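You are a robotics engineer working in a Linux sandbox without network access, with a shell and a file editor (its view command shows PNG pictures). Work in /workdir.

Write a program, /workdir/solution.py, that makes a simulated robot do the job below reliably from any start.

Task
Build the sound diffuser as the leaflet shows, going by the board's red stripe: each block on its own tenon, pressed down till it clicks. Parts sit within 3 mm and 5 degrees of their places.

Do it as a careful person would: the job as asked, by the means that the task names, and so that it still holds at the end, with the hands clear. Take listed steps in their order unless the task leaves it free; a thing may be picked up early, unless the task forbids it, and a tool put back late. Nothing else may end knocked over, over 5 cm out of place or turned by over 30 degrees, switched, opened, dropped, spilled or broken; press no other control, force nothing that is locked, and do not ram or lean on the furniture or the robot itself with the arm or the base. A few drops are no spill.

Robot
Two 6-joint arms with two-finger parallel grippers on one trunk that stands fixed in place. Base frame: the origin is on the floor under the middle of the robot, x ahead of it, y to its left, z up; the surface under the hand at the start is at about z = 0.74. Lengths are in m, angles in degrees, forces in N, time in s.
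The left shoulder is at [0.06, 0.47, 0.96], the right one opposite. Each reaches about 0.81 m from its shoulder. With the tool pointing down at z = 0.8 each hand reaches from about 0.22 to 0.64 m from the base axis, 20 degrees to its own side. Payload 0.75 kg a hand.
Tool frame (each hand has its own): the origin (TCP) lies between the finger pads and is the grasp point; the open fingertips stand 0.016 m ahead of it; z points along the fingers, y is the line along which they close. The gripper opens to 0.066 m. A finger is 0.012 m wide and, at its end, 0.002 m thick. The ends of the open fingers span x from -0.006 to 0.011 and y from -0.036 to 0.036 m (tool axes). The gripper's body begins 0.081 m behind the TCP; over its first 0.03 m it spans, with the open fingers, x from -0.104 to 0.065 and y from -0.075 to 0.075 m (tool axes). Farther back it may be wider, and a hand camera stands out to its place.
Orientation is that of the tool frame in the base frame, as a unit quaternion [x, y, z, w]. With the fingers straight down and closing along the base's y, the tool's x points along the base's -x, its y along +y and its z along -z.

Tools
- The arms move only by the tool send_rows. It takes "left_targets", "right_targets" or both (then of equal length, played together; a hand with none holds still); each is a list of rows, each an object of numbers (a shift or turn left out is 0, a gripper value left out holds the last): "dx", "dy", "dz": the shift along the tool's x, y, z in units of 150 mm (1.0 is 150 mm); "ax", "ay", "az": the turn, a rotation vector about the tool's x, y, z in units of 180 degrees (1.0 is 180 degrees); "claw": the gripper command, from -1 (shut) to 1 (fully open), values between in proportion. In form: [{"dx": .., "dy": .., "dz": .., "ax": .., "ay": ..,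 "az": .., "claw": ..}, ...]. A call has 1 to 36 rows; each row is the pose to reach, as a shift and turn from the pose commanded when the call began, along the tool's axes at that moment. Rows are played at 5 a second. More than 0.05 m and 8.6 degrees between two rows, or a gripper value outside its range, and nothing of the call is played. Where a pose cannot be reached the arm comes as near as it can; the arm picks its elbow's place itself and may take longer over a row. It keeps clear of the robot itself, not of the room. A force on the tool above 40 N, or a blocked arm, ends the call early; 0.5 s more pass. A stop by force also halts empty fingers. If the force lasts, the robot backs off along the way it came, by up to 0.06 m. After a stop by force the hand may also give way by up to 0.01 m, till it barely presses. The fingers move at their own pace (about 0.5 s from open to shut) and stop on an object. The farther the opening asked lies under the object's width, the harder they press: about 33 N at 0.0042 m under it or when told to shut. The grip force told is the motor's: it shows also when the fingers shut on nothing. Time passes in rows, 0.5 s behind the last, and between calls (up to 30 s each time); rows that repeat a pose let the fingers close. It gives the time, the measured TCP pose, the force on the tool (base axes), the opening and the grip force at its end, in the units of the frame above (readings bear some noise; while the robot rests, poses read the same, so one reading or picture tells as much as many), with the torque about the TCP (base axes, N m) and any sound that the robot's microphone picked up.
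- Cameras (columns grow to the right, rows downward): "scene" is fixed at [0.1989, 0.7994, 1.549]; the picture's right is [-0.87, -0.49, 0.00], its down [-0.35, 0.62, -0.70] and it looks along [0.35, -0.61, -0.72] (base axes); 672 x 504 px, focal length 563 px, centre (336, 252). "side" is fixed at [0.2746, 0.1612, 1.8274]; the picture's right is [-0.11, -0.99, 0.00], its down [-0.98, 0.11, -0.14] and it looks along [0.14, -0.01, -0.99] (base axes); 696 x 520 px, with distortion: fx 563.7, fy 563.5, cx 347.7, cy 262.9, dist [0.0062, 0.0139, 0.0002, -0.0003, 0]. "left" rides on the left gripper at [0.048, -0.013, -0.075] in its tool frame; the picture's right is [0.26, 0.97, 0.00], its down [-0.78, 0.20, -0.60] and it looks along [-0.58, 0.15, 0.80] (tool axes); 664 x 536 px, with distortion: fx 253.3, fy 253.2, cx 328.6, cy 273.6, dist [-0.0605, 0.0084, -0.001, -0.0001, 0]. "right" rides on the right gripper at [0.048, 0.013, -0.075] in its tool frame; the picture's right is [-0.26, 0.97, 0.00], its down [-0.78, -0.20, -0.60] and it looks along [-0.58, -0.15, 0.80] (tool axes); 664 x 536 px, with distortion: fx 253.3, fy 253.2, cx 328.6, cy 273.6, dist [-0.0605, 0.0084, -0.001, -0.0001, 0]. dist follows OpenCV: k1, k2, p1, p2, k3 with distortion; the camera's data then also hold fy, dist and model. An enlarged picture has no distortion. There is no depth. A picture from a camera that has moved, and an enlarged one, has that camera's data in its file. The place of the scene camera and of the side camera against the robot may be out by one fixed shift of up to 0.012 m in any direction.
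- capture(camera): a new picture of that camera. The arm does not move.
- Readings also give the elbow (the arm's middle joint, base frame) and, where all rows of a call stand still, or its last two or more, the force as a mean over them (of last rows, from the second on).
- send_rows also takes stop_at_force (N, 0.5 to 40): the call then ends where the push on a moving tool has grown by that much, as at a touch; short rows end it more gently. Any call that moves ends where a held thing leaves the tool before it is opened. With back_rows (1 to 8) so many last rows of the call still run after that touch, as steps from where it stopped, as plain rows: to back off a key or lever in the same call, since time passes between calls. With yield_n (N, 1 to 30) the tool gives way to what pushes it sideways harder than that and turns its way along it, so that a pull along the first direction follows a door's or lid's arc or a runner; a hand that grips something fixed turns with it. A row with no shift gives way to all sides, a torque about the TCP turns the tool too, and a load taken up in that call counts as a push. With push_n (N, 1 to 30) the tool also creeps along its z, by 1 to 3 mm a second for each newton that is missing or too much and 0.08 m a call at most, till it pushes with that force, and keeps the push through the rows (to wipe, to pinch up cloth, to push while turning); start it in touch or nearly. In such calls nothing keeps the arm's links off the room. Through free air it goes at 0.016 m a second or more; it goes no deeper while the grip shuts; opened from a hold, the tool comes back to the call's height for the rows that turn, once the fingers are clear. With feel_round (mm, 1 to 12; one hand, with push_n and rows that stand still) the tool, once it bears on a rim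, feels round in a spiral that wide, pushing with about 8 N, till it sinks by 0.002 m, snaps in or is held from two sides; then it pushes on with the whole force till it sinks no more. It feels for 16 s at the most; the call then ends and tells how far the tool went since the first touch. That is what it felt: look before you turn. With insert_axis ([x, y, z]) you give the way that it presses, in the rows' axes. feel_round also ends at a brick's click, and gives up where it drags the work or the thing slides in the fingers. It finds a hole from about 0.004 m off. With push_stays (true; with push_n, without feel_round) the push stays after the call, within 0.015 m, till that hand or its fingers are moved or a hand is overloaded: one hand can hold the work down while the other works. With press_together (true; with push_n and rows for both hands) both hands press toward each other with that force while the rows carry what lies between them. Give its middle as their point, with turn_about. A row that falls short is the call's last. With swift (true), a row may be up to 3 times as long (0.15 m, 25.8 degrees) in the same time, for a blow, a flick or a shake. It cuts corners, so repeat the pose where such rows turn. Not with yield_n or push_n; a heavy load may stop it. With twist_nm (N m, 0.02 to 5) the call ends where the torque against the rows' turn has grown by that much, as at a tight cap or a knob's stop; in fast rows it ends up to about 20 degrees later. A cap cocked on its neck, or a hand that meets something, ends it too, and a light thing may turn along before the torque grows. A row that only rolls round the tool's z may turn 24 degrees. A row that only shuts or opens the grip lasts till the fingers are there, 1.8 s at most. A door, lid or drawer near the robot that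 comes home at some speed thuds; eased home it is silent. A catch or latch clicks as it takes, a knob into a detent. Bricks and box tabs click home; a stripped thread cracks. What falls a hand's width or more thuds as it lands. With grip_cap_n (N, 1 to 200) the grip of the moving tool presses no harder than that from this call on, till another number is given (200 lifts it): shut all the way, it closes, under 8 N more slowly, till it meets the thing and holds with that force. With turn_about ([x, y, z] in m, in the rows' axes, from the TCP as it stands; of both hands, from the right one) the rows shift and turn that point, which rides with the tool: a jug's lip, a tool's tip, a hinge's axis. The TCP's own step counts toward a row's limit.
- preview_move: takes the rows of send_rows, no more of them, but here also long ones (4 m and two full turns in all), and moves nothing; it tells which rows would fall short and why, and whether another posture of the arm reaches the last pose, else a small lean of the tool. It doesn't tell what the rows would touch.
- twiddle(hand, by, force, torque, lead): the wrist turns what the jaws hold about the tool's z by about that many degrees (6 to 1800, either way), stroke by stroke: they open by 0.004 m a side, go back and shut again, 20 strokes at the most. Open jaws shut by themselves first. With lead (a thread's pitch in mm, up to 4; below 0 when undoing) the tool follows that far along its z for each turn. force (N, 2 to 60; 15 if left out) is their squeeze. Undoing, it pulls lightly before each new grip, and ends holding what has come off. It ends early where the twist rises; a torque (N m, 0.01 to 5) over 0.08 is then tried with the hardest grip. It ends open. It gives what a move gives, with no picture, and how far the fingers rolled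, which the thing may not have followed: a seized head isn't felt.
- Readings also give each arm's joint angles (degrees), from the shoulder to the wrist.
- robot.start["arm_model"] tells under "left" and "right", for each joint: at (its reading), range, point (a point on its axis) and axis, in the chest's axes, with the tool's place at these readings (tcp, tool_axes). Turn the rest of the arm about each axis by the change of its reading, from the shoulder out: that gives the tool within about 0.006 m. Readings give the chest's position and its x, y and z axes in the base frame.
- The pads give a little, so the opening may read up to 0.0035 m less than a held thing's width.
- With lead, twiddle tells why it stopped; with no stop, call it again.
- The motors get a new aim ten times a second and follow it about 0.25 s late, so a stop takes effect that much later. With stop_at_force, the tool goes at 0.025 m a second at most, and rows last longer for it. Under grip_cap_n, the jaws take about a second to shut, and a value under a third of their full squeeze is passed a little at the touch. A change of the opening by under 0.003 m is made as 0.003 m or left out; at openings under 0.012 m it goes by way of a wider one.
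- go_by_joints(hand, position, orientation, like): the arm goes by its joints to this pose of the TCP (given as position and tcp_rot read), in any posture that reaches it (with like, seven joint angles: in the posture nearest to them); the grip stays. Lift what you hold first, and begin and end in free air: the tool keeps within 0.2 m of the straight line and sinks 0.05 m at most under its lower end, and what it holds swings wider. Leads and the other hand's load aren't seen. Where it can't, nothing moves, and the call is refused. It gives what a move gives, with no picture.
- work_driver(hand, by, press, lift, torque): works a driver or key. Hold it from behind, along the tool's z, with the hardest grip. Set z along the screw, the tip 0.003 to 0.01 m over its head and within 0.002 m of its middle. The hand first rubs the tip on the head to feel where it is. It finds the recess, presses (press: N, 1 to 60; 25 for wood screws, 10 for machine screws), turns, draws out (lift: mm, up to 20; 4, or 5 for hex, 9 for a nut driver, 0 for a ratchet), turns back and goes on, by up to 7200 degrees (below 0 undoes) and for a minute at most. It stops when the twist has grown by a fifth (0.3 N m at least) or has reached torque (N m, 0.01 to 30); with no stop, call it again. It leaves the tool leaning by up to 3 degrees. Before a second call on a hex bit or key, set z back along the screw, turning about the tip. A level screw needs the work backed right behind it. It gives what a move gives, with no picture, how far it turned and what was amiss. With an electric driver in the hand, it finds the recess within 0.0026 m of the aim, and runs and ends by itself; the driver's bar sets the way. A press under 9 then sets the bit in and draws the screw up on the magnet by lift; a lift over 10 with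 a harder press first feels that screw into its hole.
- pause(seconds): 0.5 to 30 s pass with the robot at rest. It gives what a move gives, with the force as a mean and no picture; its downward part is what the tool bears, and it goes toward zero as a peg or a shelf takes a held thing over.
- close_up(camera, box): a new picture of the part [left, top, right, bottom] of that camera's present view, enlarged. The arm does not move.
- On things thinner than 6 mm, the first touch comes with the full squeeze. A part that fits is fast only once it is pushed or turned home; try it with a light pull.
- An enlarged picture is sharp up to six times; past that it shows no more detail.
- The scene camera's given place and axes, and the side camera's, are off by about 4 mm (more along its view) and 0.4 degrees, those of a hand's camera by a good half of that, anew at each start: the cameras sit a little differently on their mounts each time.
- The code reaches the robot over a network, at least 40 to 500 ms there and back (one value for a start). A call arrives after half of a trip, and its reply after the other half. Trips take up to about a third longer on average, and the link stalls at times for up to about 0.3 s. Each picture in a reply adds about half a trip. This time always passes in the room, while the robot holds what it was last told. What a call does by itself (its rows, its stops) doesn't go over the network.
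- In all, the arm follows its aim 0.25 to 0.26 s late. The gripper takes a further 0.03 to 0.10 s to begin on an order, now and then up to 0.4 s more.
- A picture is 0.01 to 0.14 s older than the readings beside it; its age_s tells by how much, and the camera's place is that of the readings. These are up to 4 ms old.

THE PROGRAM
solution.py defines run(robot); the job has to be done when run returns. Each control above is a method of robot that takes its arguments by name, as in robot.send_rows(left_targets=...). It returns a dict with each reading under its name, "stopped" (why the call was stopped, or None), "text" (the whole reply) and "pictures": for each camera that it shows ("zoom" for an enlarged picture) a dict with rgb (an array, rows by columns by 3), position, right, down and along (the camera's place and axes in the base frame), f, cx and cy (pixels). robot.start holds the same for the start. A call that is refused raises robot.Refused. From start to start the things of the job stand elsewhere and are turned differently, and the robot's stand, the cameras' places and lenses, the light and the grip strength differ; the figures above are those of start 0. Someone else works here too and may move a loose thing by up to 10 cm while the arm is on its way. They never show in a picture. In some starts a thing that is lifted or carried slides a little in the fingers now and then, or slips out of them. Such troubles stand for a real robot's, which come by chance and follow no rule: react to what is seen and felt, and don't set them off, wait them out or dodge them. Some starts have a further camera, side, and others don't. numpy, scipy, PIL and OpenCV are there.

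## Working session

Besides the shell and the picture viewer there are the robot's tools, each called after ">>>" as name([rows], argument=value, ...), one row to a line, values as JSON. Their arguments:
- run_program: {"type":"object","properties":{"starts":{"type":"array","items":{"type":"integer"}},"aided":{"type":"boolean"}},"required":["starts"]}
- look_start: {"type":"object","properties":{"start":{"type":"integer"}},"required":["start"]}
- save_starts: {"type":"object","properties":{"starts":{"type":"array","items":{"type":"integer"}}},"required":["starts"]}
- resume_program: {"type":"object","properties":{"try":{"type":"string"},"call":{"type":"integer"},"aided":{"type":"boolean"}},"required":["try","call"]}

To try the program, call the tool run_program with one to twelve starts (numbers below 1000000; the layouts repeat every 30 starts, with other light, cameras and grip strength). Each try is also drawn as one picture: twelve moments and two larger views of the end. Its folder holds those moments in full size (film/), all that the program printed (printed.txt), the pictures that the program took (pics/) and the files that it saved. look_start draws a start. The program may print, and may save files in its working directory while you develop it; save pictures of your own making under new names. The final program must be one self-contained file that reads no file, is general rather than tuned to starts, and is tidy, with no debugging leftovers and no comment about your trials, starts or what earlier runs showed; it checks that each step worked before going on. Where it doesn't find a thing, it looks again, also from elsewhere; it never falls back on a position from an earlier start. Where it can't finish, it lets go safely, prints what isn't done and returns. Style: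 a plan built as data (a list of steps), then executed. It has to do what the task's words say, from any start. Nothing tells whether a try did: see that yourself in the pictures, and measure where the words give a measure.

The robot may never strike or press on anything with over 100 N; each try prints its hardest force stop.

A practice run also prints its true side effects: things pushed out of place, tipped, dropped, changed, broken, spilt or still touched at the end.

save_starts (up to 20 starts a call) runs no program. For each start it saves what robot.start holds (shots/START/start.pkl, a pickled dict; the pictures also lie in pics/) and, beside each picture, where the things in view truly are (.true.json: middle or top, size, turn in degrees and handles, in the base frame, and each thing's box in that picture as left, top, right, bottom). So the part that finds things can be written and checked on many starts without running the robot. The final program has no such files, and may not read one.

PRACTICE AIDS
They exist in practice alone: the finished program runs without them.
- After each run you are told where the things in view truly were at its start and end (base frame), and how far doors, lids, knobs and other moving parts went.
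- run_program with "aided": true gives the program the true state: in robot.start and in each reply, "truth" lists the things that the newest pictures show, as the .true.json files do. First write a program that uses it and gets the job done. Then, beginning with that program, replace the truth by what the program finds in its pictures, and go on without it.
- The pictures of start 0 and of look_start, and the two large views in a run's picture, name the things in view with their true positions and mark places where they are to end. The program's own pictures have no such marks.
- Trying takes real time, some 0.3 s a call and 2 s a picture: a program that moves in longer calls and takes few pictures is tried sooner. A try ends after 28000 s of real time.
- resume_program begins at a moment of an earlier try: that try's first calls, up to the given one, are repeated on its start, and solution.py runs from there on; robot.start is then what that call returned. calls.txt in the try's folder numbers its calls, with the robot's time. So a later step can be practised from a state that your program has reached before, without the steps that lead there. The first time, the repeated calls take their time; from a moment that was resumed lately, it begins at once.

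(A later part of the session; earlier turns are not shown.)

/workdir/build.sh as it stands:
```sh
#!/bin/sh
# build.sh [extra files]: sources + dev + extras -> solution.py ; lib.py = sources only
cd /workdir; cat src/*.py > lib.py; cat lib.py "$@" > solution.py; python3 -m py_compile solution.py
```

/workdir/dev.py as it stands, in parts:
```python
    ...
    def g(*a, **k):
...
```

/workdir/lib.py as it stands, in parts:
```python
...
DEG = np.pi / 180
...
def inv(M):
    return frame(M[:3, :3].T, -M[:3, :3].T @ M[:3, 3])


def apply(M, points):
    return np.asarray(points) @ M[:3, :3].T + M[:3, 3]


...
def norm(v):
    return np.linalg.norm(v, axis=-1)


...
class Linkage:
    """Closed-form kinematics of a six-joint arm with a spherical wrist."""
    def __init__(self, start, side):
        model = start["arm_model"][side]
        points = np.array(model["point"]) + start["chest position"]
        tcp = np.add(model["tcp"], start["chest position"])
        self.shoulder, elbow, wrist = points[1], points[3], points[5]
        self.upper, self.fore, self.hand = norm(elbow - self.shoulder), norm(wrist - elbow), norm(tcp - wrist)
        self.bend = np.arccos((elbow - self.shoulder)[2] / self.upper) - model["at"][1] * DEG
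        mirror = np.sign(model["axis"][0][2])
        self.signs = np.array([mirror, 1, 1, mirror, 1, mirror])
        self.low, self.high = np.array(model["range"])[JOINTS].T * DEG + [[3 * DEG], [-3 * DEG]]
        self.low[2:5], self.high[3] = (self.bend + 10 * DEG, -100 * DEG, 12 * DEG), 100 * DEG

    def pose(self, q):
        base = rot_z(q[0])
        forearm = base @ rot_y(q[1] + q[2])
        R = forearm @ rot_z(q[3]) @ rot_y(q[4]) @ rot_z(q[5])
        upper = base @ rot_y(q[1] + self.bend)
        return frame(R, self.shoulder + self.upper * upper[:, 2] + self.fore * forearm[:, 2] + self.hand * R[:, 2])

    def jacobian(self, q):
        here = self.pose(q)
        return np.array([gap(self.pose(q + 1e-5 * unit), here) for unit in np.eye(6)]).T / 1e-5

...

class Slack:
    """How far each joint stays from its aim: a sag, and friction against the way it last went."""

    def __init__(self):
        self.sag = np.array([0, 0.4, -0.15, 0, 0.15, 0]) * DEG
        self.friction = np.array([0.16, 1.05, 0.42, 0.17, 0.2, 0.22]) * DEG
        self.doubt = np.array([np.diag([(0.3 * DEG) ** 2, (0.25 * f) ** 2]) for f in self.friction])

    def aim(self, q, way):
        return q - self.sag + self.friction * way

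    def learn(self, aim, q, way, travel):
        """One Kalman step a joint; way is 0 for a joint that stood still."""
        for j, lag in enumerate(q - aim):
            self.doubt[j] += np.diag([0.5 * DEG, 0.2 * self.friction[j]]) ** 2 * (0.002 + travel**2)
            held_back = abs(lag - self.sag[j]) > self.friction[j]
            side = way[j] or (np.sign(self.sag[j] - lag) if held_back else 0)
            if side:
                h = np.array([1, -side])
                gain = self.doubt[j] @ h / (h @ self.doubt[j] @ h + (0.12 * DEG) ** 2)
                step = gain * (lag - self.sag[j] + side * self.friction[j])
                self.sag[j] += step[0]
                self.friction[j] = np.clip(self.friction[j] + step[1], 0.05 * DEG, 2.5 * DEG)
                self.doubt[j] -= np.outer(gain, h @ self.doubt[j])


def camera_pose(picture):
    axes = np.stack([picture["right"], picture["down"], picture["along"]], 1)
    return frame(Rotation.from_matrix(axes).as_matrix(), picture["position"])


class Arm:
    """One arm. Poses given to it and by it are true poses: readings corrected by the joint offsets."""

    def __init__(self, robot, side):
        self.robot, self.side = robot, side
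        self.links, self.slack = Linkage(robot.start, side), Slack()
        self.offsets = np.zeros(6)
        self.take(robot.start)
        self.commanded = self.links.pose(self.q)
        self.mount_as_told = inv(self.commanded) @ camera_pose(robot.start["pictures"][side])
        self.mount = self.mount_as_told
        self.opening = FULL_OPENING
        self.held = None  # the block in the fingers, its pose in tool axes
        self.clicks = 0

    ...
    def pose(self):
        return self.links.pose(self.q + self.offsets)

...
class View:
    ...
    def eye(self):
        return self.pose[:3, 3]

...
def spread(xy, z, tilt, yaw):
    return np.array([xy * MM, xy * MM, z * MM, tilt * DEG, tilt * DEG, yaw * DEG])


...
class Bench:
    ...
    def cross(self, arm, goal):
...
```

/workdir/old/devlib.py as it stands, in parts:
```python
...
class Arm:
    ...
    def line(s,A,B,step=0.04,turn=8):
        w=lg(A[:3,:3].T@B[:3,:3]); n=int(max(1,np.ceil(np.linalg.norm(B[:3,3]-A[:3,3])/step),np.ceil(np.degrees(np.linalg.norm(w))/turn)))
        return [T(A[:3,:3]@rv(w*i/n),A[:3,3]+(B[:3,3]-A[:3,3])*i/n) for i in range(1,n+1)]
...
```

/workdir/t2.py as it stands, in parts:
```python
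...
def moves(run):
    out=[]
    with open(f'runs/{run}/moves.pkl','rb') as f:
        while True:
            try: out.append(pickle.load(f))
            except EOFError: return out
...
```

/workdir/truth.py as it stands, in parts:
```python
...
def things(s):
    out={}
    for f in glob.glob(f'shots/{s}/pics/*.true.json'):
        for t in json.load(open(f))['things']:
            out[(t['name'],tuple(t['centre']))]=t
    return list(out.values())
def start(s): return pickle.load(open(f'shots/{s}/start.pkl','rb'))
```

```bash
cd /workdir && cat dev.py exp.py offline.py replay.py truth.py t2.py t4.py devview.py
```

```text
# ==== dev only
import pickle, time, functools, traceback, os
np.set_printoptions(precision=2, suppress=True, linewidth=220)
_LOG = open('log.txt', 'a'); _S = dict(depth=0, n=0, clock=0, truth=None, job=None, pic=0)
def log(*a): print(' ' * _S['depth'], *a, sep=' ', file=_LOG, flush=True)
_U = np.array([MM] * 3 + [DEG] * 3)
def _fmt(x):
    if isinstance(x, Arm): return x.side
    if isinstance(x, Block): return f"<{x.kind} {x.at.round(3).tolist()} tilt{tilt_of(x.pose)/DEG:.0f} m{x.merit:.2f} e{int(x.ends_known)}>"
    if isinstance(x, Grasp): return f"<G {x.arm.side} open{x.opening/MM:.0f} cost{x.cost:.1f}>"
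    if isinstance(x, Fit): return f"<Fit {_fmt(x.pose)} sup{x.support:.2f} seen{x.seen:.0f}>"
    if isinstance(x, View): return f"v{getattr(x,'n','')}"
    if isinstance(x, Box): return 'box'
    if isinstance(x, np.ndarray) and x.shape == (4, 4): return f"[{(x[:3,3]/MM).round(1).tolist()} y{yaw_of(x)/DEG:.1f} t{tilt_of(x)/DEG:.1f}]"
    if isinstance(x, np.ndarray) and x.shape == (6,): return str(x / _U)
    if isinstance(x, np.ndarray): return str(x.round(3).tolist())
    if isinstance(x, (tuple, list)): return '(' + ', '.join(map(_fmt, x)) + ')'
    if isinstance(x, float): return f"{x:.4g}"
    return str(x)
def _trace(owner, name, after=None, quiet=False):
    f = owner[name] if isinstance(owner, dict) else getattr(owner, name)
    @functools.wraps(f)
    def g(*a, **k):
        shown = [x for x in a if not isinstance(x, (Bench, Relief, dict, Board))]
        if not quiet: log(f"{name}{_fmt(shown)} #{_S['n']} t{_S['clock']:.0f}")
        _S['depth'] += 1; t = time.process_time()
        try: r = f(*a, **k)
        except Trouble as e:
            log('!!', name, e); raise
        finally: _S['depth'] -= 1
        t = time.process_time() - t
        if after or r is not None: log(f" {name} ->", after(r, *a) if after else _fmt(r), f"cpu{t:.1f}" if t > 1 and quiet else '')
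        return r
    if isinstance(owner, dict): owner[name] = g
    else: setattr(owner, name, g)
for _n in 'calibrate_arms check_board draw_board pick put_down peer_at_ends seat_block press_home fit_block recover take_stock survey_table study_leaflet find_board'.split():
    _trace(Job, _n)
for _n in 'plan_pull follow_board sight_seat'.split(): _trace(Job, _n, quiet=True)
_trace(Job, 'gauge', lambda r, j, a, v: _fmt(a.held.pose) + f" sup{_S.get('sup',0):.2f} fits{_S.pop('fits',0)}", True)
_trace(Job, 'note_blocks', lambda r, j, v, *a: _fmt(v) + ' ' + ' '.join(f"{k}{sum(b.kind==k for b in j.blocks)}" for k in HEIGHTS), True)
for _n in 'plan_drag plan_move'.split(): _trace(globals(), _n, quiet=True)
_trace(globals(), 'calibrate', lambda r, s, *a: _fmt(r) + ' ' + str(s[-1][0].offsets / DEG), True)
_aim = Slack.aim
def _a(self, q, way):
    r = _aim(self, q, way); _S['aim'] = (q, way, r); return r
Slack.aim = _a
_trace(globals(), 'find_blocks', lambda r, *a: _fmt(r), True)
_fit = fit
def fit(*a, **k):
    r = _fit(*a, **k)
    if k.get('reach') == 6: _S['sup'] = r.support if not _S.get('fits') else max(_S['sup'], r.support); _S['fits'] = _S.get('fits', 0) + 1
    return r
_move = Arm.move
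def _m(self, *goals, **k):
    q0 = self.q
    try:
        _move(self, *goals, **k)
        with open('moves.pkl', 'ab') as f: pickle.dump((self.side, q0, *_S['aim'], self.q, k.get('free', True), self.held and self.held.kind, self.force), f)
    finally: log(f"move {self.side[0]} {_fmt(goals[-1])} off{(gap(self.pose, goals[-1]) / _U).round(1).tolist()} F{self.force.round().tolist()} w{self.width/MM:.1f} #{_S['n']}")
Arm.move = _m
_look = Bench.look
def _l(self, arm):
    v = _look(self, arm); v.n = _S['n']
    with open('views.pkl', 'ab') as f:
        pickle.dump(dict(n=v.n, side=arm.side, q=arm.q, pose=arm.pose, mount=arm.mount, width=arm.width, pic={k: x for k, x in _S['picture'].items() if k != 'rgb'},
            held=arm.held and (arm.held.kind, arm.held.pose), board=self.board and (self.board.pose, set(self.board.filled)),
            blocks=[(b.kind, b.pose, b.ends_known, b.merit) for b in self.blocks], truth=_S['truth']), f)
    return v
Bench.look = _l
class _Robot:
    def __init__(s, robot): s._r = robot; s.start = robot.start; s.Refused = robot.Refused
    def __getattr__(s, name):
        def call(**k):
            _S['n'] += 1; r = getattr(s._r, name)(**k); _S['clock'] = r.get('clock', _S['clock'])
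            if name == 'capture': _S['truth'] = r.get('truth'); _S['picture'] = r['pictures'][k['camera']]
            if r.get('heard'): log('HEARD', r['heard'], f"#{_S['n']}")
            if r.get('stopped'): log('STOPPED', r['stopped'], f"#{_S['n']}")
            return r
        return call
for _p in (PREPARATION,):
    _p[:] = [(s[0], getattr(Job, s[1].__name__), *s[2:]) for s in _p]
import zlib
def _save(job):
    keep = job.robot, job.ground.grid
    job.robot = job.ground.grid = None
    for a in job.arms.values(): a.robot = None
    open(f"ck_{_S['n']}.z", 'wb').write(zlib.compress(pickle.dumps(_plain(job)), 1))
    job.robot, job.ground.grid = keep
    for a in job.arms.values(): a.robot = job.robot
def _plain(x):
    return dict(arms={s: {k: (vars(v) if k in ('links', 'slack') else v and vars(v) if k == 'held' else v) for k, v in vars(a).items()} for s, a in x.arms.items()},
        calibrated=[a.side for a in x.calibrated], parked=[a.side for a in x.parked], votes=x.ground.votes.astype(np.float16), heights=x.ground.heights,
        board=vars(x.board), blocks=[vars(b) for b in x.blocks], rest={k: v for k, v in vars(x).items() if k not in ('arms', 'calibrated', 'parked', 'ground', 'board', 'blocks', 'robot')})
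def _load(path, robot):
    d = pickle.loads(zlib.decompress(open(path, 'rb').read())); real = robot and robot.start
    class R: start = pickle.load(open('/workdir/shots/0/start.pkl', 'rb'))
    job = Job(R); job.robot = robot
    for s, a in job.arms.items():
        for k, v in d['arms'][s].items():
            if k in ('links', 'slack'): vars(getattr(a, k)).update(v)
            else: setattr(a, k, v and Block(**v) if k == 'held' else v)
        a.robot = robot
    job.calibrated, job.parked = ([job.arms[s] for s in d[k]] for k in ('calibrated', 'parked'))
    job.ground.votes, job.ground.heights = d['votes'].astype(np.float32), d['heights']
    job.board, job.blocks = Board(**d['board']), [Block(**b) for b in d['blocks']]; vars(job).update(d['rest'])
    _S['n'] = int(path.split('_')[-1][:-2]); return job
_fb = Job.fit_block
def _fit_block(self, cell):
    if not any(a.held for a in self.arms.values()): _save(self)
    return _fb(self, cell)
Job.fit_block = _fit_block
_run = run
def run(robot):
    t = time.time()
    try: globals().get('experiment', _run)(_Robot(robot))
    except Exception: log(traceback.format_exc()); raise
    finally: log('END', _S['n'], 'calls', _S['clock'], 's; real', round(time.time() - t), 'cpu', round(time.process_time()))

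STIFF = np.array([100, 265, 227, 100, 100, 30.0])
def bear_down(arm, force):
    torque = -force * arm.links.jacobian(arm.q)[2]
    aim = arm.slack.aim(arm.q + torque / STIFF, np.sign(torque) * (abs(torque) > 0.5))
    arm.play([arm.links.pose(aim)] * 2)
    log('bear', force, 'F', arm.force, 'lag', (aim - arm.q) / DEG, _fmt(arm.pose))
def press_home(self, cell):
    arm, block = self.arms["left"], self.board.seat(cell)
    top = apply(block.pose, (0, 0, block.height / 2 + MM))
    touch = tool_down(top, bearing(-arm.pose[:3, 0])) @ frame(p=-TIP)
    arm.move(raised(touch, 12 * MM)); arm.grip(0)
    before = arm.clicks
    arm.move(raised(touch, -3 * MM), stride=6 * MM, free=False)
    for force in (4, 8, 12, 16, 20, 24):
        bear_down(arm, force)
        if arm.clicks > before or arm.force[2] > 31: break
    arm.move(raised(touch, 30 * MM), stride=20 * MM, free=False)
    arm.grip(FULL_OPENING)
Job.press_home = press_home
def tru(job, at):
    job.look(job.arms['left']); tr = _S['truth']; tr = tr['things'] if isinstance(tr, dict) else tr
    t = min(tr, key=lambda t: norm(np.array(t['centre']) - at)); return t['name'], t['centre'], t['yaw'], t['tilt']
def experiment(robot):
    job = Job(robot); execute(job, PREPARATION); _save(job); arm = job.arms['left']
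    block = min((b for b in job.blocks if b.kind == 'orange'), key=lambda b: norm(b.at - (0.5, 0.45, 0.78)))
    spots = free_spots(job.relief(), 70 * MM); spot = spots[np.argmin(norm(spots - (0.36, 0.56, TABLE)))]
    grasp = grasps_on(block, arm, job.relief(block), 20 * DEG)[0]
    job.pick(block, grasp); job.put_down(arm, frame(arm.pose[:3, :3] @ arm.held.pose[:3, :3], spot + (0, 0, .036)))
    block = job.blocks[-1]
    for lean, skew in ((45, 10), (45, -20), (45, 30), (45, -44), (0, 20), (30, -20), (55, 20)):
        job.survey(block.at, 0.2)
        block = min(job.blocks, key=lambda b: norm(b.at - spot))
        yaw = wrap(yaw_of(block.pose) + skew * DEG, np.pi / 2)
        for flip in (0, np.pi):
            R = rot_z(yaw) @ rot_y(np.pi - lean * DEG) @ rot_z(flip)
            M = frame(R, block.at + (0, 0, .036 - .009) - R @ PAD)
            if working_effort(arm, M) < np.inf and elbow_room(job.relief(block), M, SIDE)[0]: break
        else: log('SKIP', lean, skew); continue
        job.travel(arm, raised(M, .05)); t0 = tru(job, block.at)
        arm.move(raised(M, .02)); arm.move(M, stride=8 * MM); arm.grip(0); w = arm.width; t1 = tru(job, block.at)
        arm.move(raised(M, .04), stride=15 * MM, free=False); t2 = tru(job, block.at); w2 = arm.width
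        arm.move(raised(M, -.002), stride=8 * MM, free=False); arm.grip(FULL_OPENING); arm.move(raised(M, .05))
        print('SKEW', lean, skew, 'flip', flip > 0, 'hand yaw %.0f' % (yaw / DEG), 'w', w, w2, t0[1:], t1[1:], t2[1:], tru(job, block.at)[1:])
    job.survey(block.at, 0.2)
    cells = [c for c in CELLS if job.pattern.get(c) == 'orange'][:2] + [c for c in CELLS if job.pattern.get(c) == 'black'][:3]
    execute(job, [(str(c), Job.fit_block, c) for c in cells], 3)
import sys,pickle,glob,time; sys.path.insert(0,'/workdir')
from lib import *
from mont import mont
np.set_printoptions(precision=2, suppress=True, linewidth=200)
PAT={(i,j):dict(C='cream',T='teal',O='orange',K='black')[c] for i,r in enumerate(['O.TKC','CKO.T','TC.OK','.OKC.','KTC.O']) for j,c in enumerate(r) if c!='.'}
KIND=dict(low='cream',short='teal',medium='orange',tall='black')
class Fake:
    def __init__(s,start): s.start=start
def true_board(tr):
    t=[t for t in tr if 'board' in t['name']][0]; return frame(rot_z(t['yaw']*DEG),(*t['centre'][:2],BOARD_TOP))@frame(p=(0,.006,0))
def true_blocks(tr):
    return [Block(KIND[t['name'].split()[0]],frame(rot_z(t['yaw']*DEG)@(rot_y(np.pi/2) if t['tilt']>45 else np.eye(3)),t['centre'])) for t in tr if 'block' in t['name']]
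def mkview(a,r):
    M=a.links.pose(r['q']+a.offsets); return View(r['pic'],M@a.mount,[apply(M,finger_corners(r['w'],s)) for s in(-1,1)])
def canvas(v,k=2):
    im=cv2.resize(v.rgb[...,::-1],None,fx=k,fy=k,interpolation=cv2.INTER_CUBIC); c=cv2.resize(v.clear,None,fx=k,fy=k); im[c<.5]=im[c<.5]//2+np.uint8([60,0,60]); return im
def dots(im,v,edges,pose,own=(),others=(),col=(0,255,0),k=2):
    _,P=edges_in_view(v,edges,pose,own,others)
    for u in (v.pixels(apply(pose,P))+.5)*k-.5: cv2.circle(im,(int(u[0]*16),int(u[1]*16)),10,col,-1,cv2.LINE_AA,4)
    return im
def calibrated(f,show=None,verbose=False):
    d=pickle.load(open(f,'rb')); A={s:Arm(Fake(d['start']),s) for s in('left','right')}; TB=true_board(d['truth']); board=Board(None,PAT)
    for s,a in A.items():
        sights=[]
        for r in d['rec']:
            if r['side']!=s or r['tag']!='board': continue
            v=mkview(a,r); t=time.time(); g,sc=search_board(v,board); t1=time.time(); F=fit_board(v,board,g,spread(10,10,4,4),reach=5); t2=time.time()
            if verbose: print(s,'search %.2f'%sc,gap(g,TB)/spread(1,1,1,1),'fit %.2f %d'%(F.support,F.seen),gap(F.pose,TB)/spread(1,1,1,1),'%.2f %.2f'%(t1-t,t2-t1))
            if show is not None: show.append(dots(canvas(v),v,board.edges(),F.pose,Board(np.eye(4),PAT).parts())[:700])
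            if F.support<.4: continue
            sights.append((r['q'],v.pose,F))
            P,m=calibrate(a,sights,level(F.pose,BOARD_TOP) if s=='left' else board.pose,[.05,.05,.2] if s=='left' else [.002,.002,.3*DEG])
            if s=='left': board.pose=P
        if verbose: print('  cal',a.offsets/DEG,gap(a.mount,a.mount_as_told)/spread(1,1,1,1),'misfit %.2f'%m,(gap(P,TB)/spread(1,1,1,1))[[0,1,5]])
    return d,A,board
exec(open('/workdir/devview.py').read().split("if __name__")[0])
import re,truth
def state(run,upto=10**9):
    V=views(run); log=open(glob.glob(f'/workdir/runs/{run}*')[0]+'/log.txt').read()
    first=int(re.findall(r'calibrate_arms\(left, right\) #(\d+)',log)[-1])
    ns=[int(n) for n in re.findall(r'note_blocks -> v(\d+)',log) if first<int(n)<=upto]
    j=Job(Fake(truth.start(int(run.split('start')[1])%30))); keys=list(V)
    for n in ns:
        r=V[keys[min(keys.index(n)+1,len(keys)-1)]]; j.blocks,j.board=world(r); j.ground.note(view_of(V[n]),j.boxes())
    return j
def relief_pic(j,k=2):
    h=j.relief().widened[0]; im=cv2.applyColorMap(np.clip((h-TABLE)*2000,0,255).astype(np.uint8),cv2.COLORMAP_JET)[::-1,::-1]
    return cv2.resize(im[40:320,80:620],None,fx=k,fy=k,interpolation=cv2.INTER_NEAREST)
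if __name__=='__main__':
    ims=[]
    for run in ('017_start0','017_start1','017_start2','017_start7'):
        j=state(run); pickle.dump((j.ground,[(b.kind,b.pose,b.ends_known) for b in j.blocks],j.board.pose,j.board.filled),open(f'old/{run}.pkl','wb')) if 0 else None
        ims.append(relief_pic(j)); print(run,[(b.kind,b.at.round(3).tolist(),b.upright,b.ends_known) for b in j.blocks if b.at[1]<.2])
    cv2.imwrite('view/m.png',np.vstack([np.hstack(ims[:2]),np.hstack(ims[2:])]))
import json,glob,pickle
import numpy as np
def things(s):
    out={}
    for f in glob.glob(f'shots/{s}/pics/*.true.json'):
        for t in json.load(open(f))['things']:
            out[(t['name'],tuple(t['centre']))]=t
    return list(out.values())
def start(s): return pickle.load(open(f'shots/{s}/start.pkl','rb'))
exec(open('offline.py').read())
import truth
def moves(run):
    out=[]
    with open(f'runs/{run}/moves.pkl','rb') as f:
        while True:
            try: out.append(pickle.load(f))
            except EOFError: return out
if __name__=='__main__':
  for s in (0,1,2,7):
    st=truth.start(s); L=Linkage(st,'left')
    A=[];b=[]
    for side,q0,rows,ways,aims,q,free,held,F in moves(f'017_start{s}'):
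        if side!='left' or held: continue
        J=L.jacobian(q); 
        if abs(np.linalg.det(J))<.01: continue
        W=np.linalg.inv(J.T)[:3]
        lag=aims[-1]-q
        A.append(np.c_[W*lag, W]); b.append(F)
    A=np.vstack(A);b=np.concatenate(b)
    x=np.linalg.lstsq(A,b,rcond=None)[0]
    print(s,len(b)//3,'kp',x[:6],'t0',x[6:],'res',np.std((A@x-b).reshape(-1,3),0),'of',np.std(b.reshape(-1,3),0))
exec(open('devview.py').read().split("if __name__")[0])
V=views(sys.argv[1]); ims=[]
for n in map(int,sys.argv[2:]):
    n=min(V,key=lambda m:abs(m-n)); r=V[n]; v=view_of(r); bs,board=world(r)
    held=Block(r['held'][0],r['held'][1])
    F=fit(v.between_fingers(r['mount']),BLOCK_EDGES[held.kind],held.pose,np.array([3*MM,MM,3*MM,.7*DEG,2*DEG,.7*DEG]),reach=6,faint=.1)
    hb=held.placed(r['pose']@F.pose)
    B=fit_board(v,board,board.pose,spread(4,2,.7,1.5),[hb.box()],5)
    k=3; im=cv2.resize(v.rgb[...,::-1],None,fx=k,fy=k,interpolation=cv2.INTER_CUBIC); im=(255*(im/255)**.7).astype(np.uint8)
    dots(im,v,board.edges(),B.pose,Board(np.eye(4),PAT,board.filled).parts(),[hb.box()],(255,255,0),k)
    dots(im,v.between_fingers(r['mount']),BLOCK_EDGES[held.kind],F.pose,(),(),(0,255,0),k)
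    c=(v.pixels(hb.at)*k).astype(int); im=im[max(c[1]-600,0):c[1]+400,max(c[0]-500,0):c[0]+500]
    ims.append(cv2.resize(im,(1000,1000)))
    tr=r['truth']; tr=tr['things'] if isinstance(tr,dict) else tr
    TB=true_board(tr); t=min([t for t in tr if 'block' in t['name']],key=lambda t:norm(np.array(t['centre'])-hb.at))
    print(n,'est',apply(inv(B.pose),hb.at)/MM,'tilt %.1f'%(tilt_of(inv(B.pose)@hb.pose)/DEG),'true',apply(inv(TB),t['centre'])/MM,t['tilt'],t['foot_top_z'])
cv2.imwrite('view/m.png',np.hstack(ims[:2]))
exec(open('/workdir/offline.py').read())
import os
def views(run):
    d=glob.glob(f'/workdir/runs/{run}*')[0]; out={}
    with open(d+'/views.pkl','rb') as f:
        while True:
            try: r=pickle.load(f)
            except EOFError: break
            out[r['n']]=r
    files=sorted([f for f in glob.glob(d+'/pics/*.png') if f.endswith(('left.png','right.png')) and not os.path.basename(f).startswith('000')],key=lambda f:int(os.path.basename(f).split('_')[0]))
    for r,f in zip(out.values(),files): r['file']=f; assert r['side'] in f
    return out
def view_of(r):
    pic=dict(r['pic']); pic['rgb']=cv2.imread(r['file'])[...,::-1].copy()
    v=View(pic,r['pose']@r['mount'],[apply(r['pose'],finger_corners(r['width'],s)) for s in(-1,1)]); return v
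def world(r):
    return [Block(*b) for b in r['blocks']], r['board'] and Board(r['board'][0],PAT,r['board'][1])
def draw(r,k=2):
    v=view_of(r); im=canvas(v,k); bs,board=world(r)
    for b in bs: dots(im,v,BLOCK_EDGES[b.kind],b.pose,(),[o.box() for o in bs if o is not b],(0,255,0),k)
    if board: dots(im,v,board.edges(),board.pose,Board(np.eye(4),PAT,board.filled).parts(),(),(255,255,0),k)
    if r['held']: dots(im,v,BLOCK_EDGES[r['held'][0]],r['pose']@r['held'][1],(),(),(0,0,255),k)
    cv2.putText(im,f"{r['n']} {r['side']}",(10,30),0,1,(0,255,255),2)
    return im
if __name__=='__main__' and len(sys.argv)>2:
    V=views(sys.argv[1]); ns=[int(a) for a in sys.argv[2:]]
    mont([draw(V[n])[:800] for n in ns],'/workdir/view/m.png',min(len(ns),2 if len(ns)<=4 else 3),660 if len(ns)<=4 else 440)
```

```bash
cd /workdir && cat t6.py; python3 - <<'E'
import truth
for t in truth.things(2): print({k:v for k,v in t.items() if k in('name','centre','size','yaw','tilt')})
E
```

```text
exec(open('t2.py').read().split("if __name__")[0])
L=Linkage(truth.start(0),'left')
runs=['017_start0','017_start1','017_start2','017_start7']
W,H=330,250; im=np.full((H*4,W*4,3),255,np.uint8)
for a,run in enumerate(runs):
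    for b,j in enumerate((0,1,2,4)):
        x0,y0=b*W,a*H; cv2.rectangle(im,(x0,y0),(x0+W,y0+H),(0,0,0))
        for d in (-2,-1,0,1,2): cv2.line(im,(x0,y0+H//2-d*50),(x0+W,y0+H//2-d*50),(200,200,200))
        for side,q0,rows,ways,aims,q,free,held,F in moves(run):
            if side!='left' or abs(ways[-1][j])<1 or abs(q[j]-q0[j])<.5*DEG: continue
            if not free and abs(F[2])>12: continue
            M=L.pose(q); e=np.array([np.cos(q[0]),np.sin(q[0]),0]); wrist=M[:3,3]-L.hand*M[:3,2]; com=wrist+.08*M[:3,2]
            re=L.upper*np.sin(q[1]+L.bend); rc=(com-L.shoulder)@e
            x={0:rc,1:rc,2:(rc-re)*1.5,4:(com-wrist)@e*4+.2}[j]
            cv2.circle(im,(x0+int(x*480),y0+H//2-int((q[j]-aims[-1][j])/DEG*50)),2,((255,0,0) if ways[-1][j]>0 else (0,0,255)) if not held else ((255,200,0) if ways[-1][j]>0 else (0,160,255)),-1)
        cv2.putText(im,f'{run} j{j}',(x0+5,y0+15),0,.5,(0,0,0))
cv2.imwrite('view/m.png',im)
{'name': 'diffuser board', 'centre': [0.568, 0.128, 0.756], 'size': [0.2, 0.212, 0.033], 'yaw': 92.0, 'tilt': 0}
{'name': 'low block', 'centre': [0.456, 0.494, 0.756], 'size': [0.035, 0.035, 0.024], 'yaw': -94.0, 'tilt': 0}
{'name': 'low block', 'centre': [0.47, -0.073, 0.756], 'size': [0.035, 0.035, 0.024], 'yaw': -90.0, 'tilt': 0}
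{'name': 'low block', 'centre': [0.451, 0.42, 0.756], 'size': [0.035, 0.035, 0.024], 'yaw': -94.0, 'tilt': 0}
{'name': 'low block', 'centre': [0.342, -0.135, 0.752], 'size': [0.035, 0.035, 0.024], 'yaw': -29.0, 'tilt': 0}
{'name': 'low block', 'centre': [0.445, 0.349, 0.756], 'size': [0.035, 0.035, 0.024], 'yaw': -94.0, 'tilt': 0}
{'name': 'short block', 'centre': [0.397, -0.24, 0.757], 'size': [0.035, 0.035, 0.048], 'yaw': 71.0, 'tilt': 90}
{'name': 'short block', 'centre': [0.523, 0.488, 0.768], 'size': [0.035, 0.035, 0.048], 'yaw': -94.0, 'tilt': 0}
{'name': 'short block', 'centre': [0.537, -0.075, 0.768], 'size': [0.035, 0.035, 0.048], 'yaw': -90.0, 'tilt': 0}
{'name': 'short block', 'centre': [0.518, 0.417, 0.768], 'size': [0.035, 0.035, 0.048], 'yaw': -94.0, 'tilt': 0}
{'name': 'medium block', 'centre': [0.537, -0.144, 0.78], 'size': [0.035, 0.035, 0.072], 'yaw': -90.0, 'tilt': 0}
{'name': 'medium block', 'centre': [0.512, 0.345, 0.78], 'size': [0.035, 0.035, 0.072], 'yaw': -94.0, 'tilt': 0}
{'name': 'medium block', 'centre': [0.537, -0.217, 0.78], 'size': [0.035, 0.035, 0.072], 'yaw': -90.0, 'tilt': 0}
{'name': 'medium block', 'centre': [0.59, 0.482, 0.78], 'size': [0.035, 0.035, 0.072], 'yaw': -94.0, 'tilt': 0}
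{'name': 'medium block', 'centre': [0.604, -0.075, 0.78], 'size': [0.035, 0.035, 0.072], 'yaw': -90.0, 'tilt': 0}
{'name': 'tall block', 'centre': [0.585, 0.412, 0.792], 'size': [0.035, 0.035, 0.096], 'yaw': -94.0, 'tilt': 0}
```

```bash
cd /workdir && cp -r src old/src_v1 && python3 - <<'E'
import re
p='src/20_arm.py'; s=open(p).read()
s=s.replace("(self.bend + 10 * DEG, -100 * DEG, 12 * DEG)","(self.bend + 22 * DEG, -100 * DEG, 12 * DEG)")
old=s[s.index('class Slack:'):s.index('def camera_pose')]
new='''class Slack:
    """How far each joint stays from its aim: a sag, and friction against the way it last went."""

    def __init__(self, links):
        self.links = links
        self.sag = np.array([0, 0.4, -0.15, 0, 0.15, 0]) * DEG
        self.friction = np.array([0.16, 1.0, 0.42, 0.17, 0.2, 0.22]) * DEG
        self.doubt = np.array([np.diag([(0.3 * DEG) ** 2, (0.25 * f) ** 2]) for f in self.friction])

    def loaded(self, q):
        """Sag and friction in this posture: the shoulder's grow as the arm reaches out."""
        extra = (self.links.overhang(q) - 0.4)[..., None] * np.eye(6)[1]
        return self.sag + 3.7 * DEG * extra, self.friction + 1.5 * DEG * extra

    def aim(self, q, way):
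        sag, friction = self.loaded(q)
        return q - sag + friction * way

    def learn(self, aim, q, way, travel):
        """One Kalman step a joint; way is 0 for a joint that stood still."""
        for j, (lag, sag, friction) in enumerate(zip(q - aim, *self.loaded(q))):
            self.doubt[j] += np.diag([0.3 * DEG, 0.15 * friction]) ** 2 * (0.002 + travel**2)
            side = way[j] or (np.sign(sag - lag) if abs(lag - sag) > friction else 0)
            if side:
                h = np.array([1, -side])
                gain = self.doubt[j] @ h / (h @ self.doubt[j] @ h + (0.12 * DEG) ** 2)
                step = gain * (lag - sag + side * friction)
                self.sag[j] += step[0]
                self.friction[j] = np.clip(self.friction[j] + step[1], 0.05 * DEG, 2.5 * DEG)
                self.doubt[j] -= np.outer(gain, h @ self.doubt[j])


'''
s=s.replace(old,new)
s=s.replace('''    def jacobian(self, q):''','''    def overhang(self, q):
        """How far out from the shoulder the hand's weight hangs."""
        upper, fore, hand = (q[..., 1] + angle for angle in (self.bend, q[..., 2], q[..., 2] + q[..., 4] * np.cos(q[..., 3])))
        return self.upper * np.sin(upper) + self.fore * np.sin(fore) + 0.4 * self.hand * np.sin(hand)

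    def jacobian(self, q):''')
s=s.replace("self.links, self.slack = Linkage(robot.start, side), Slack()","self.links = Linkage(robot.start, side)\n        self.slack = Slack(self.links)")
open(p,'w').write(s)
E
./build.sh dev.py; cat > t5.py <<'E'
exec(open('t2.py').read().split("if __name__")[0])
L=Linkage(truth.start(0),'left')
import lib
def test(a,b,qs,qf):
  res=[];res2=[]
  for run in ['017_start0','017_start1','017_start2','017_start7']:
    S=Slack(L)
    def loaded(q):
        extra=(L.overhang(q)-.4)[...,None]*np.eye(6)[1]; return S.sag+a*DEG*extra,S.friction+b*DEG*extra
    S.loaded=loaded
    for side,q0,rows,ways,aims,q,free,held,F in moves(run):
        if side!='left' or not free: continue
        went=q-(q0 if len(rows)==1 else rows[-2]-ways[-1]*DEG*(abs(ways[-1])==1))
        sliding=(abs(went)>.1*DEG)&(abs(q-q0)>.1*DEG)&(went*ways[-1]>0)
        sag,fr=S.loaded(q); e=(q-aims[-1])-(sag-fr*np.sign(went))
        (res if norm(q-q0)>5*DEG else res2).append(np.where(sliding,e,np.nan))
        S.learn(aims[-1],q,np.sign(went)*sliding,norm(q[:3]-q0[:3]))
  print(a,b,np.sqrt(np.nanmean(np.array(res)**2,0))/DEG,np.sqrt(np.nanmean(np.array(res2)**2,0))/DEG,len(res),len(res2))
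for a,b in((0,0),(3.7,1.5),(3,1.5),(4.5,1.5),(3.7,2.5),(3.7,.5)): test(a,b,0,0)
E
python3 t5.py
```

```text
0 0 [0.32 0.48 0.66 0.54 0.43 0.49] [0.15 0.22 0.26 0.24 0.26 0.29] 449 365
3.7 1.5 [0.32 0.4  0.66 0.54 0.43 0.49] [0.15 0.2  0.26 0.24 0.26 0.29] 449 365
3 1.5 [0.32 0.4  0.66 0.54 0.43 0.49] [0.15 0.2  0.26 0.24 0.26 0.29] 449 365
4.5 1.5 [0.32 0.41 0.66 0.54 0.43 0.49] [0.15 0.2  0.26 0.24 0.26 0.29] 449 365
3.7 2.5 [0.32 0.42 0.66 0.54 0.43 0.49] [0.15 0.21 0.26 0.24 0.26 0.29] 449 365
3.7 0.5 [0.32 0.4  0.66 0.54 0.43 0.49] [0.15 0.2  0.26 0.24 0.26 0.29] 449 365
```

```bash
cd /workdir && sed -i 's/np.sqrt(np.nanmean(np.array(res)\*\*2,0))\/DEG,np.sqrt(np.nanmean(np.array(res2)\*\*2,0))\/DEG/np.nanpercentile(abs(np.array(res)),68,0)\/DEG,np.nanpercentile(abs(np.array(res2)),68,0)\/DEG,np.nanpercentile(abs(np.array(res2)),95,0)\/DEG/' t5.py && python3 t5.py
```

```text
0 0 [0.23 0.36 0.45 0.5  0.34 0.39] [0.12 0.17 0.25 0.21 0.24 0.24] [0.28 0.39 0.51 0.49 0.49 0.54] 449 365
3.7 1.5 [0.23 0.32 0.45 0.5  0.34 0.39] [0.12 0.17 0.25 0.21 0.24 0.24] [0.28 0.37 0.51 0.49 0.49 0.54] 449 365
3 1.5 [0.23 0.3  0.45 0.5  0.34 0.39] [0.12 0.17 0.25 0.21 0.24 0.24] [0.28 0.37 0.51 0.49 0.49 0.54] 449 365
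4.5 1.5 [0.23 0.33 0.45 0.5  0.34 0.39] [0.12 0.17 0.25 0.21 0.24 0.24] [0.28 0.38 0.51 0.49 0.49 0.54] 449 365
3.7 2.5 [0.23 0.34 0.45 0.5  0.34 0.39] [0.12 0.16 0.25 0.21 0.24 0.24] [0.28 0.38 0.51 0.49 0.49 0.54] 449 365
3.7 0.5 [0.23 0.32 0.45 0.5  0.34 0.39] [0.12 0.17 0.25 0.21 0.24 0.24] [0.28 0.37 0.51 0.49 0.49 0.54] 449 365
```

```bash
cd /workdir && cat > t5.py <<'E'
exec(open('t2.py').read().split("if __name__")[0])
L=Linkage(truth.start(0),'left')
W,H=330,250; im=np.full((H*2,W*3,3),255,np.uint8)
for run in ['017_start0','017_start1','017_start2','017_start7']:
    S=Slack(L)
    for side,q0,rows,ways,aims,q,free,held,F in moves(run):
        if side!='left' or not free: continue
        went=q-(q0 if len(rows)==1 else rows[-2]-ways[-1]*DEG*(abs(ways[-1])==1))
        sliding=(abs(went)>.1*DEG)&(abs(q-q0)>.1*DEG)&(went*ways[-1]>0)
        step=rows[-1]-(q0 if len(rows)==1 else rows[-2])
        for j in range(6):
            if sliding[j]:
                e=(q-aims[-1])[j]*np.sign(went[j])
                x0,y0=j%3*W,j//3*H
                cv2.circle(im,(x0+int(min(np.sqrt(abs(step[j])/DEG)*100,W-2)),y0+H//2-int(np.clip(e/DEG,-2.4,2.4)*50)),1,(255,0,0) if went[j]>0 else (0,0,255),-1)
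for j in range(6):
    x0,y0=j%3*W,j//3*H; cv2.rectangle(im,(x0,y0),(x0+W,y0+H),(0,0,0))
    for d in (-2,-1,0,1,2): cv2.line(im,(x0,y0+H//2-d*50),(x0+W,y0+H//2-d*50),(200,200,200))
cv2.imwrite('view/m.png',im)
E
python3 t5.py
```

```text
(no output)
```

View /workdir/view/m.png

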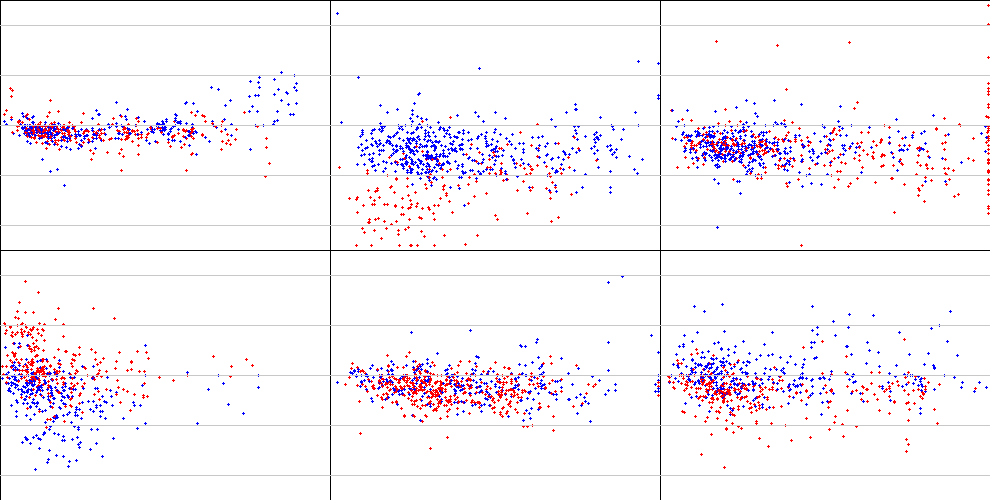

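```bash
cd /workdir && cat > t5.py <<'E'
exec(open('t2.py').read().split("if __name__")[0])
L=Linkage(truth.start(0),'left')
def grav(q,off=(0,0,-.12)):
    h=lambda q: apply(L.pose(q),off)[2]
    return np.array([(h(q+1e-5*u)-h(q))/1e-5 for u in np.eye(6)])
for run in ['017_start0','017_start1','017_start2','017_start7']:
  for SIDE_ in ('left',):
    X=[[] for j in range(6)]
    for side,q0,rows,ways,aims,q,free,held,F in moves(run):
        if side!=SIDE_ or not free: continue
        went=q-(q0 if len(rows)==1 else rows[-2]-ways[-1]*DEG*(abs(ways[-1])==1))
        sliding=(abs(went)>.1*DEG)&(abs(q-q0)>.1*DEG)&(went*ways[-1]>0)
        step=rows[-1]-(q0 if len(rows)==1 else rows[-2]); g=grav(q)
        for j in range(6):
            if sliding[j] and abs(step[j])<4*DEG: X[j].append((1,-np.sign(went[j]),g[j],bool(held)*g[j],(q-aims[-1])[j]/DEG))
    print(run,SIDE_)
    for j in range(6):
        A=np.array(X[j]); x=np.linalg.lstsq(A[:,:4],A[:,4],rcond=1e-3)[0]; x2=np.linalg.lstsq(A[:,:2],A[:,4],rcond=None)[0]
        print('  ',j,len(A),x,'g sd %.3f'%A[:,2].std(),'res %.2f  without %.2f'%(np.std(A[:,:4]@x-A[:,4]),np.std(A[:,:2]@x2-A[:,4])))
E
python3 t5.py
```

```text
017_start0 left
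   0 103 [0.11 0.13 0.   0.  ] g sd 0.000 res 0.15  without 0.15
   1 110 [-0.54  0.97 -2.03 -0.13] g sd 0.091 res 0.26  without 0.30
   2 104 [ 0.09  0.42 -0.07  0.44] g sd 0.029 res 0.37  without 0.37
   3 116 [ -0.46   0.17  34.03 -11.57] g sd 0.002 res 0.45  without 0.45
   4 124 [0.05 0.23 2.29 3.59] g sd 0.006 res 0.26  without 0.26
   5 111 [0.28 0.18 0.   0.  ] g sd 0.000 res 0.37  without 0.37
017_start1 left
   0 73 [0.09 0.12 0.   0.  ] g sd 0.000 res 0.20  without 0.20
   1 85 [-0.76  0.82 -2.29  0.6 ] g sd 0.092 res 0.25  without 0.33
   2 78 [-0.2   0.38 -1.04 -0.21] g sd 0.030 res 0.38  without 0.38
   3 88 [   0.06    0.11  204.03 -236.61] g sd 0.002 res 0.48  without 0.60
   4 98 [ 0.02  0.23 -7.04  3.77] g sd 0.007 res 0.28  without 0.28
   5 82 [0.25 0.16 0.   0.  ] g sd 0.000 res 0.49  without 0.49
017_start2 left
   0 91 [0.01 0.13 0.   0.  ] g sd 0.000 res 0.18  without 0.18
   1 95 [-0.73  0.98 -2.31 -0.  ] g sd 0.091 res 0.34  without 0.39
   2 102 [-0.05  0.47 -0.75  0.12] g sd 0.034 res 0.28  without 0.28
   3 87 [-0.34  0.17  2.38  1.87] g sd 0.002 res 0.42  without 0.42
   4 108 [ 0.01  0.19 -6.89 -8.38] g sd 0.007 res 0.25  without 0.25
   5 87 [0.26 0.24 0.   0.  ] g sd 0.000 res 0.46  without 0.46
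017_start7 left
   0 259 [-0.03  0.13  0.    0.  ] g sd 0.000 res 0.20  without 0.20
   1 291 [-0.81  1.06 -3.36 -0.31] g sd 0.077 res 0.33  without 0.42
   2 298 [0.4  0.43 1.79 0.07] g sd 0.030 res 0.34  without 0.34
   3 271 [ -0.22   0.15  -3.54 -14.19] g sd 0.008 res 0.48  without 0.49
   4 325 [ 0.09  0.21 -4.51  4.79] g sd 0.010 res 0.29  without 0.29
   5 288 [0.11 0.15 0.   0.  ] g sd 0.000 res 0.29  without 0.29
```

```bash
cd /workdir && cat > t5.py <<'E'
exec(open('t2.py').read().split("if __name__")[0])
from scipy.optimize import least_squares
for run in ['017_start0','017_start1','017_start2','017_start7']:
  st=truth.start(int(run.split('start')[1]))
  for SIDE_ in ('left','right'):
    L=Linkage(st,SIDE_); p0=np.array(st[SIDE_+'_position'])
    A=[];b=[];jj=[]
    for side,q0,rows,ways,aims,q,free,held,F in moves(run):
        if side!=SIDE_: continue
        if norm(F)>36: break
        if not free: continue
        went=q-(q0 if len(rows)==1 else rows[-2]-ways[-1]*DEG*(abs(ways[-1])==1))
        sliding=(abs(went)>.1*DEG)&(abs(q-q0)>.1*DEG)&(went*ways[-1]>0)
        step=rows[-1]-(q0 if len(rows)==1 else rows[-2])
        lever=np.eye(6); lever[:3,3:]=np.cross(np.eye(3),L.pose(q)[:3,3]-p0).T*-1
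        lever[:3,3:]=np.array([np.cross(u,L.pose(q)[:3,3]-p0) for u in np.eye(3)]).T
        G=np.linalg.inv(L.jacobian(q))@lever*spread(1,1,1,1)/DEG
        for j in range(6):
            if sliding[j] and abs(step[j])<4*DEG:
                u=np.eye(6)[j]; r=L.overhang(q)-.4
                A.append(np.r_[u,-u*np.sign(went[j]),u[1]*r,-u[1]*r*np.sign(went[j]),G[j]]); b.append((q-aims[-1])[j]/DEG); jj.append(j)
    A=np.array(A);b=np.array(b);jj=np.array(jj)
    if len(b)<100: continue
    for n in (14,20):
        x=np.linalg.lstsq(np.vstack([A[:,:n],.05*np.eye(n)]),np.r_[b,np.zeros(n)],rcond=None)[0]; e=A[:,:n]@x-b
        print(run,SIDE_,len(b),'res',np.array([np.std(e[jj==j]) for j in range(6)]),*(('\n     sag',x[:6],'fr',x[6:12],x[12:14],'E',x[14:]) if n>14 else ()))
E
python3 t5.py; grep -c STOPPED runs/017*/log.txt
```

```text
017_start0 left 668 res [0.15 0.23 0.37 0.45 0.26 0.37]
017_start0 left 668 res [0.13 0.2  0.3  0.19 0.23 0.25] 
     sag [ 0.03  1.07 -0.05  0.03  0.51  0.11] fr [0.13 1.04 0.39 0.12 0.19 0.18] [3.21 1.38] E [-1.12  1.34  5.26 -0.93 -0.71  0.1 ]
017_start0 right 303 res [0.12 0.2  0.59 0.39 0.35 0.27]
017_start0 right 303 res [0.09 0.19 0.34 0.17 0.24 0.17] 
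     sag [ 0.02  1.06  0.31  0.02  0.1  -0.1 ] fr [0.18 1.09 0.37 0.11 0.19 0.18] [3.42 1.69] E [-0.07 -0.05  6.55  0.83 -0.76 -0.09]
017_start1 left 340 res [0.2  0.25 0.42 0.61 0.3  0.44]
017_start1 left 340 res [0.14 0.16 0.29 0.16 0.24 0.24] 
     sag [ 0.08  1.01  0.5  -0.06  0.05  0.04] fr [0.12 0.95 0.4  0.1  0.22 0.12] [3.27 1.65] E [ 0.74 -0.99 10.27 -1.04 -0.94 -0.07]
017_start1 right 279 res [0.15 0.29 0.39 0.46 0.35 0.29]
017_start1 right 279 res [0.12 0.28 0.27 0.14 0.24 0.21] 
     sag [ 0.04  0.93  0.34  0.09  0.1  -0.01] fr [0.14 0.94 0.25 0.14 0.13 0.2 ] [3.58 1.76] E [ 1.08  0.76  5.75  0.6  -0.94 -0.07]
017_start2 left 570 res [0.18 0.29 0.28 0.42 0.25 0.46]
017_start2 left 570 res [0.12 0.23 0.24 0.17 0.24 0.24] 
     sag [-0.05  1.29  0.33 -0.06  0.05  0.07] fr [0.14 1.05 0.47 0.07 0.19 0.21] [3.52 2.44] E [-0.65  1.15 10.1  -1.12 -0.79  0.06]
017_start2 right 159 res [0.13 0.19 0.45 0.49 0.31 0.2 ]
017_start2 right 159 res [0.12 0.15 0.21 0.19 0.23 0.24] 
     sag [ 0.04  1.12  0.27 -0.07  0.09 -0.09] fr [0.17 0.93 0.32 0.15 0.24 0.21] [3.04 2.34] E [-0.08 -0.02  5.98  0.72 -0.71 -0.17]
017_start7 left 1732 res [0.2  0.32 0.34 0.49 0.29 0.29]
017_start7 left 1732 res [0.2  0.31 0.3  0.37 0.27 0.22] 
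     sag [-0.07  1.35  0.41 -0.09 -0.16  0.04] fr [0.13 1.04 0.44 0.13 0.21 0.15] [3.42 2.18] E [ 0.79 -0.26  7.26 -0.44 -0.9   0.07]
017_start7 right 151 res [0.27 0.41 0.55 0.52 0.38 0.38]
017_start7 right 151 res [0.13 0.38 0.47 0.28 0.32 0.31] 
     sag [ 0.01  1.02  0.43 -0.08 -0.12 -0.01] fr [0.16 0.88 0.45 0.11 0.09 0.11] [3.89 1.51] E [-0.36 -0.68 10.47  1.14 -0.54 -0.09]
runs/017_start0/log.txt:0
runs/017_start1/log.txt:0
runs/017_start2/log.txt:0
runs/017_start7/log.txt:1
```

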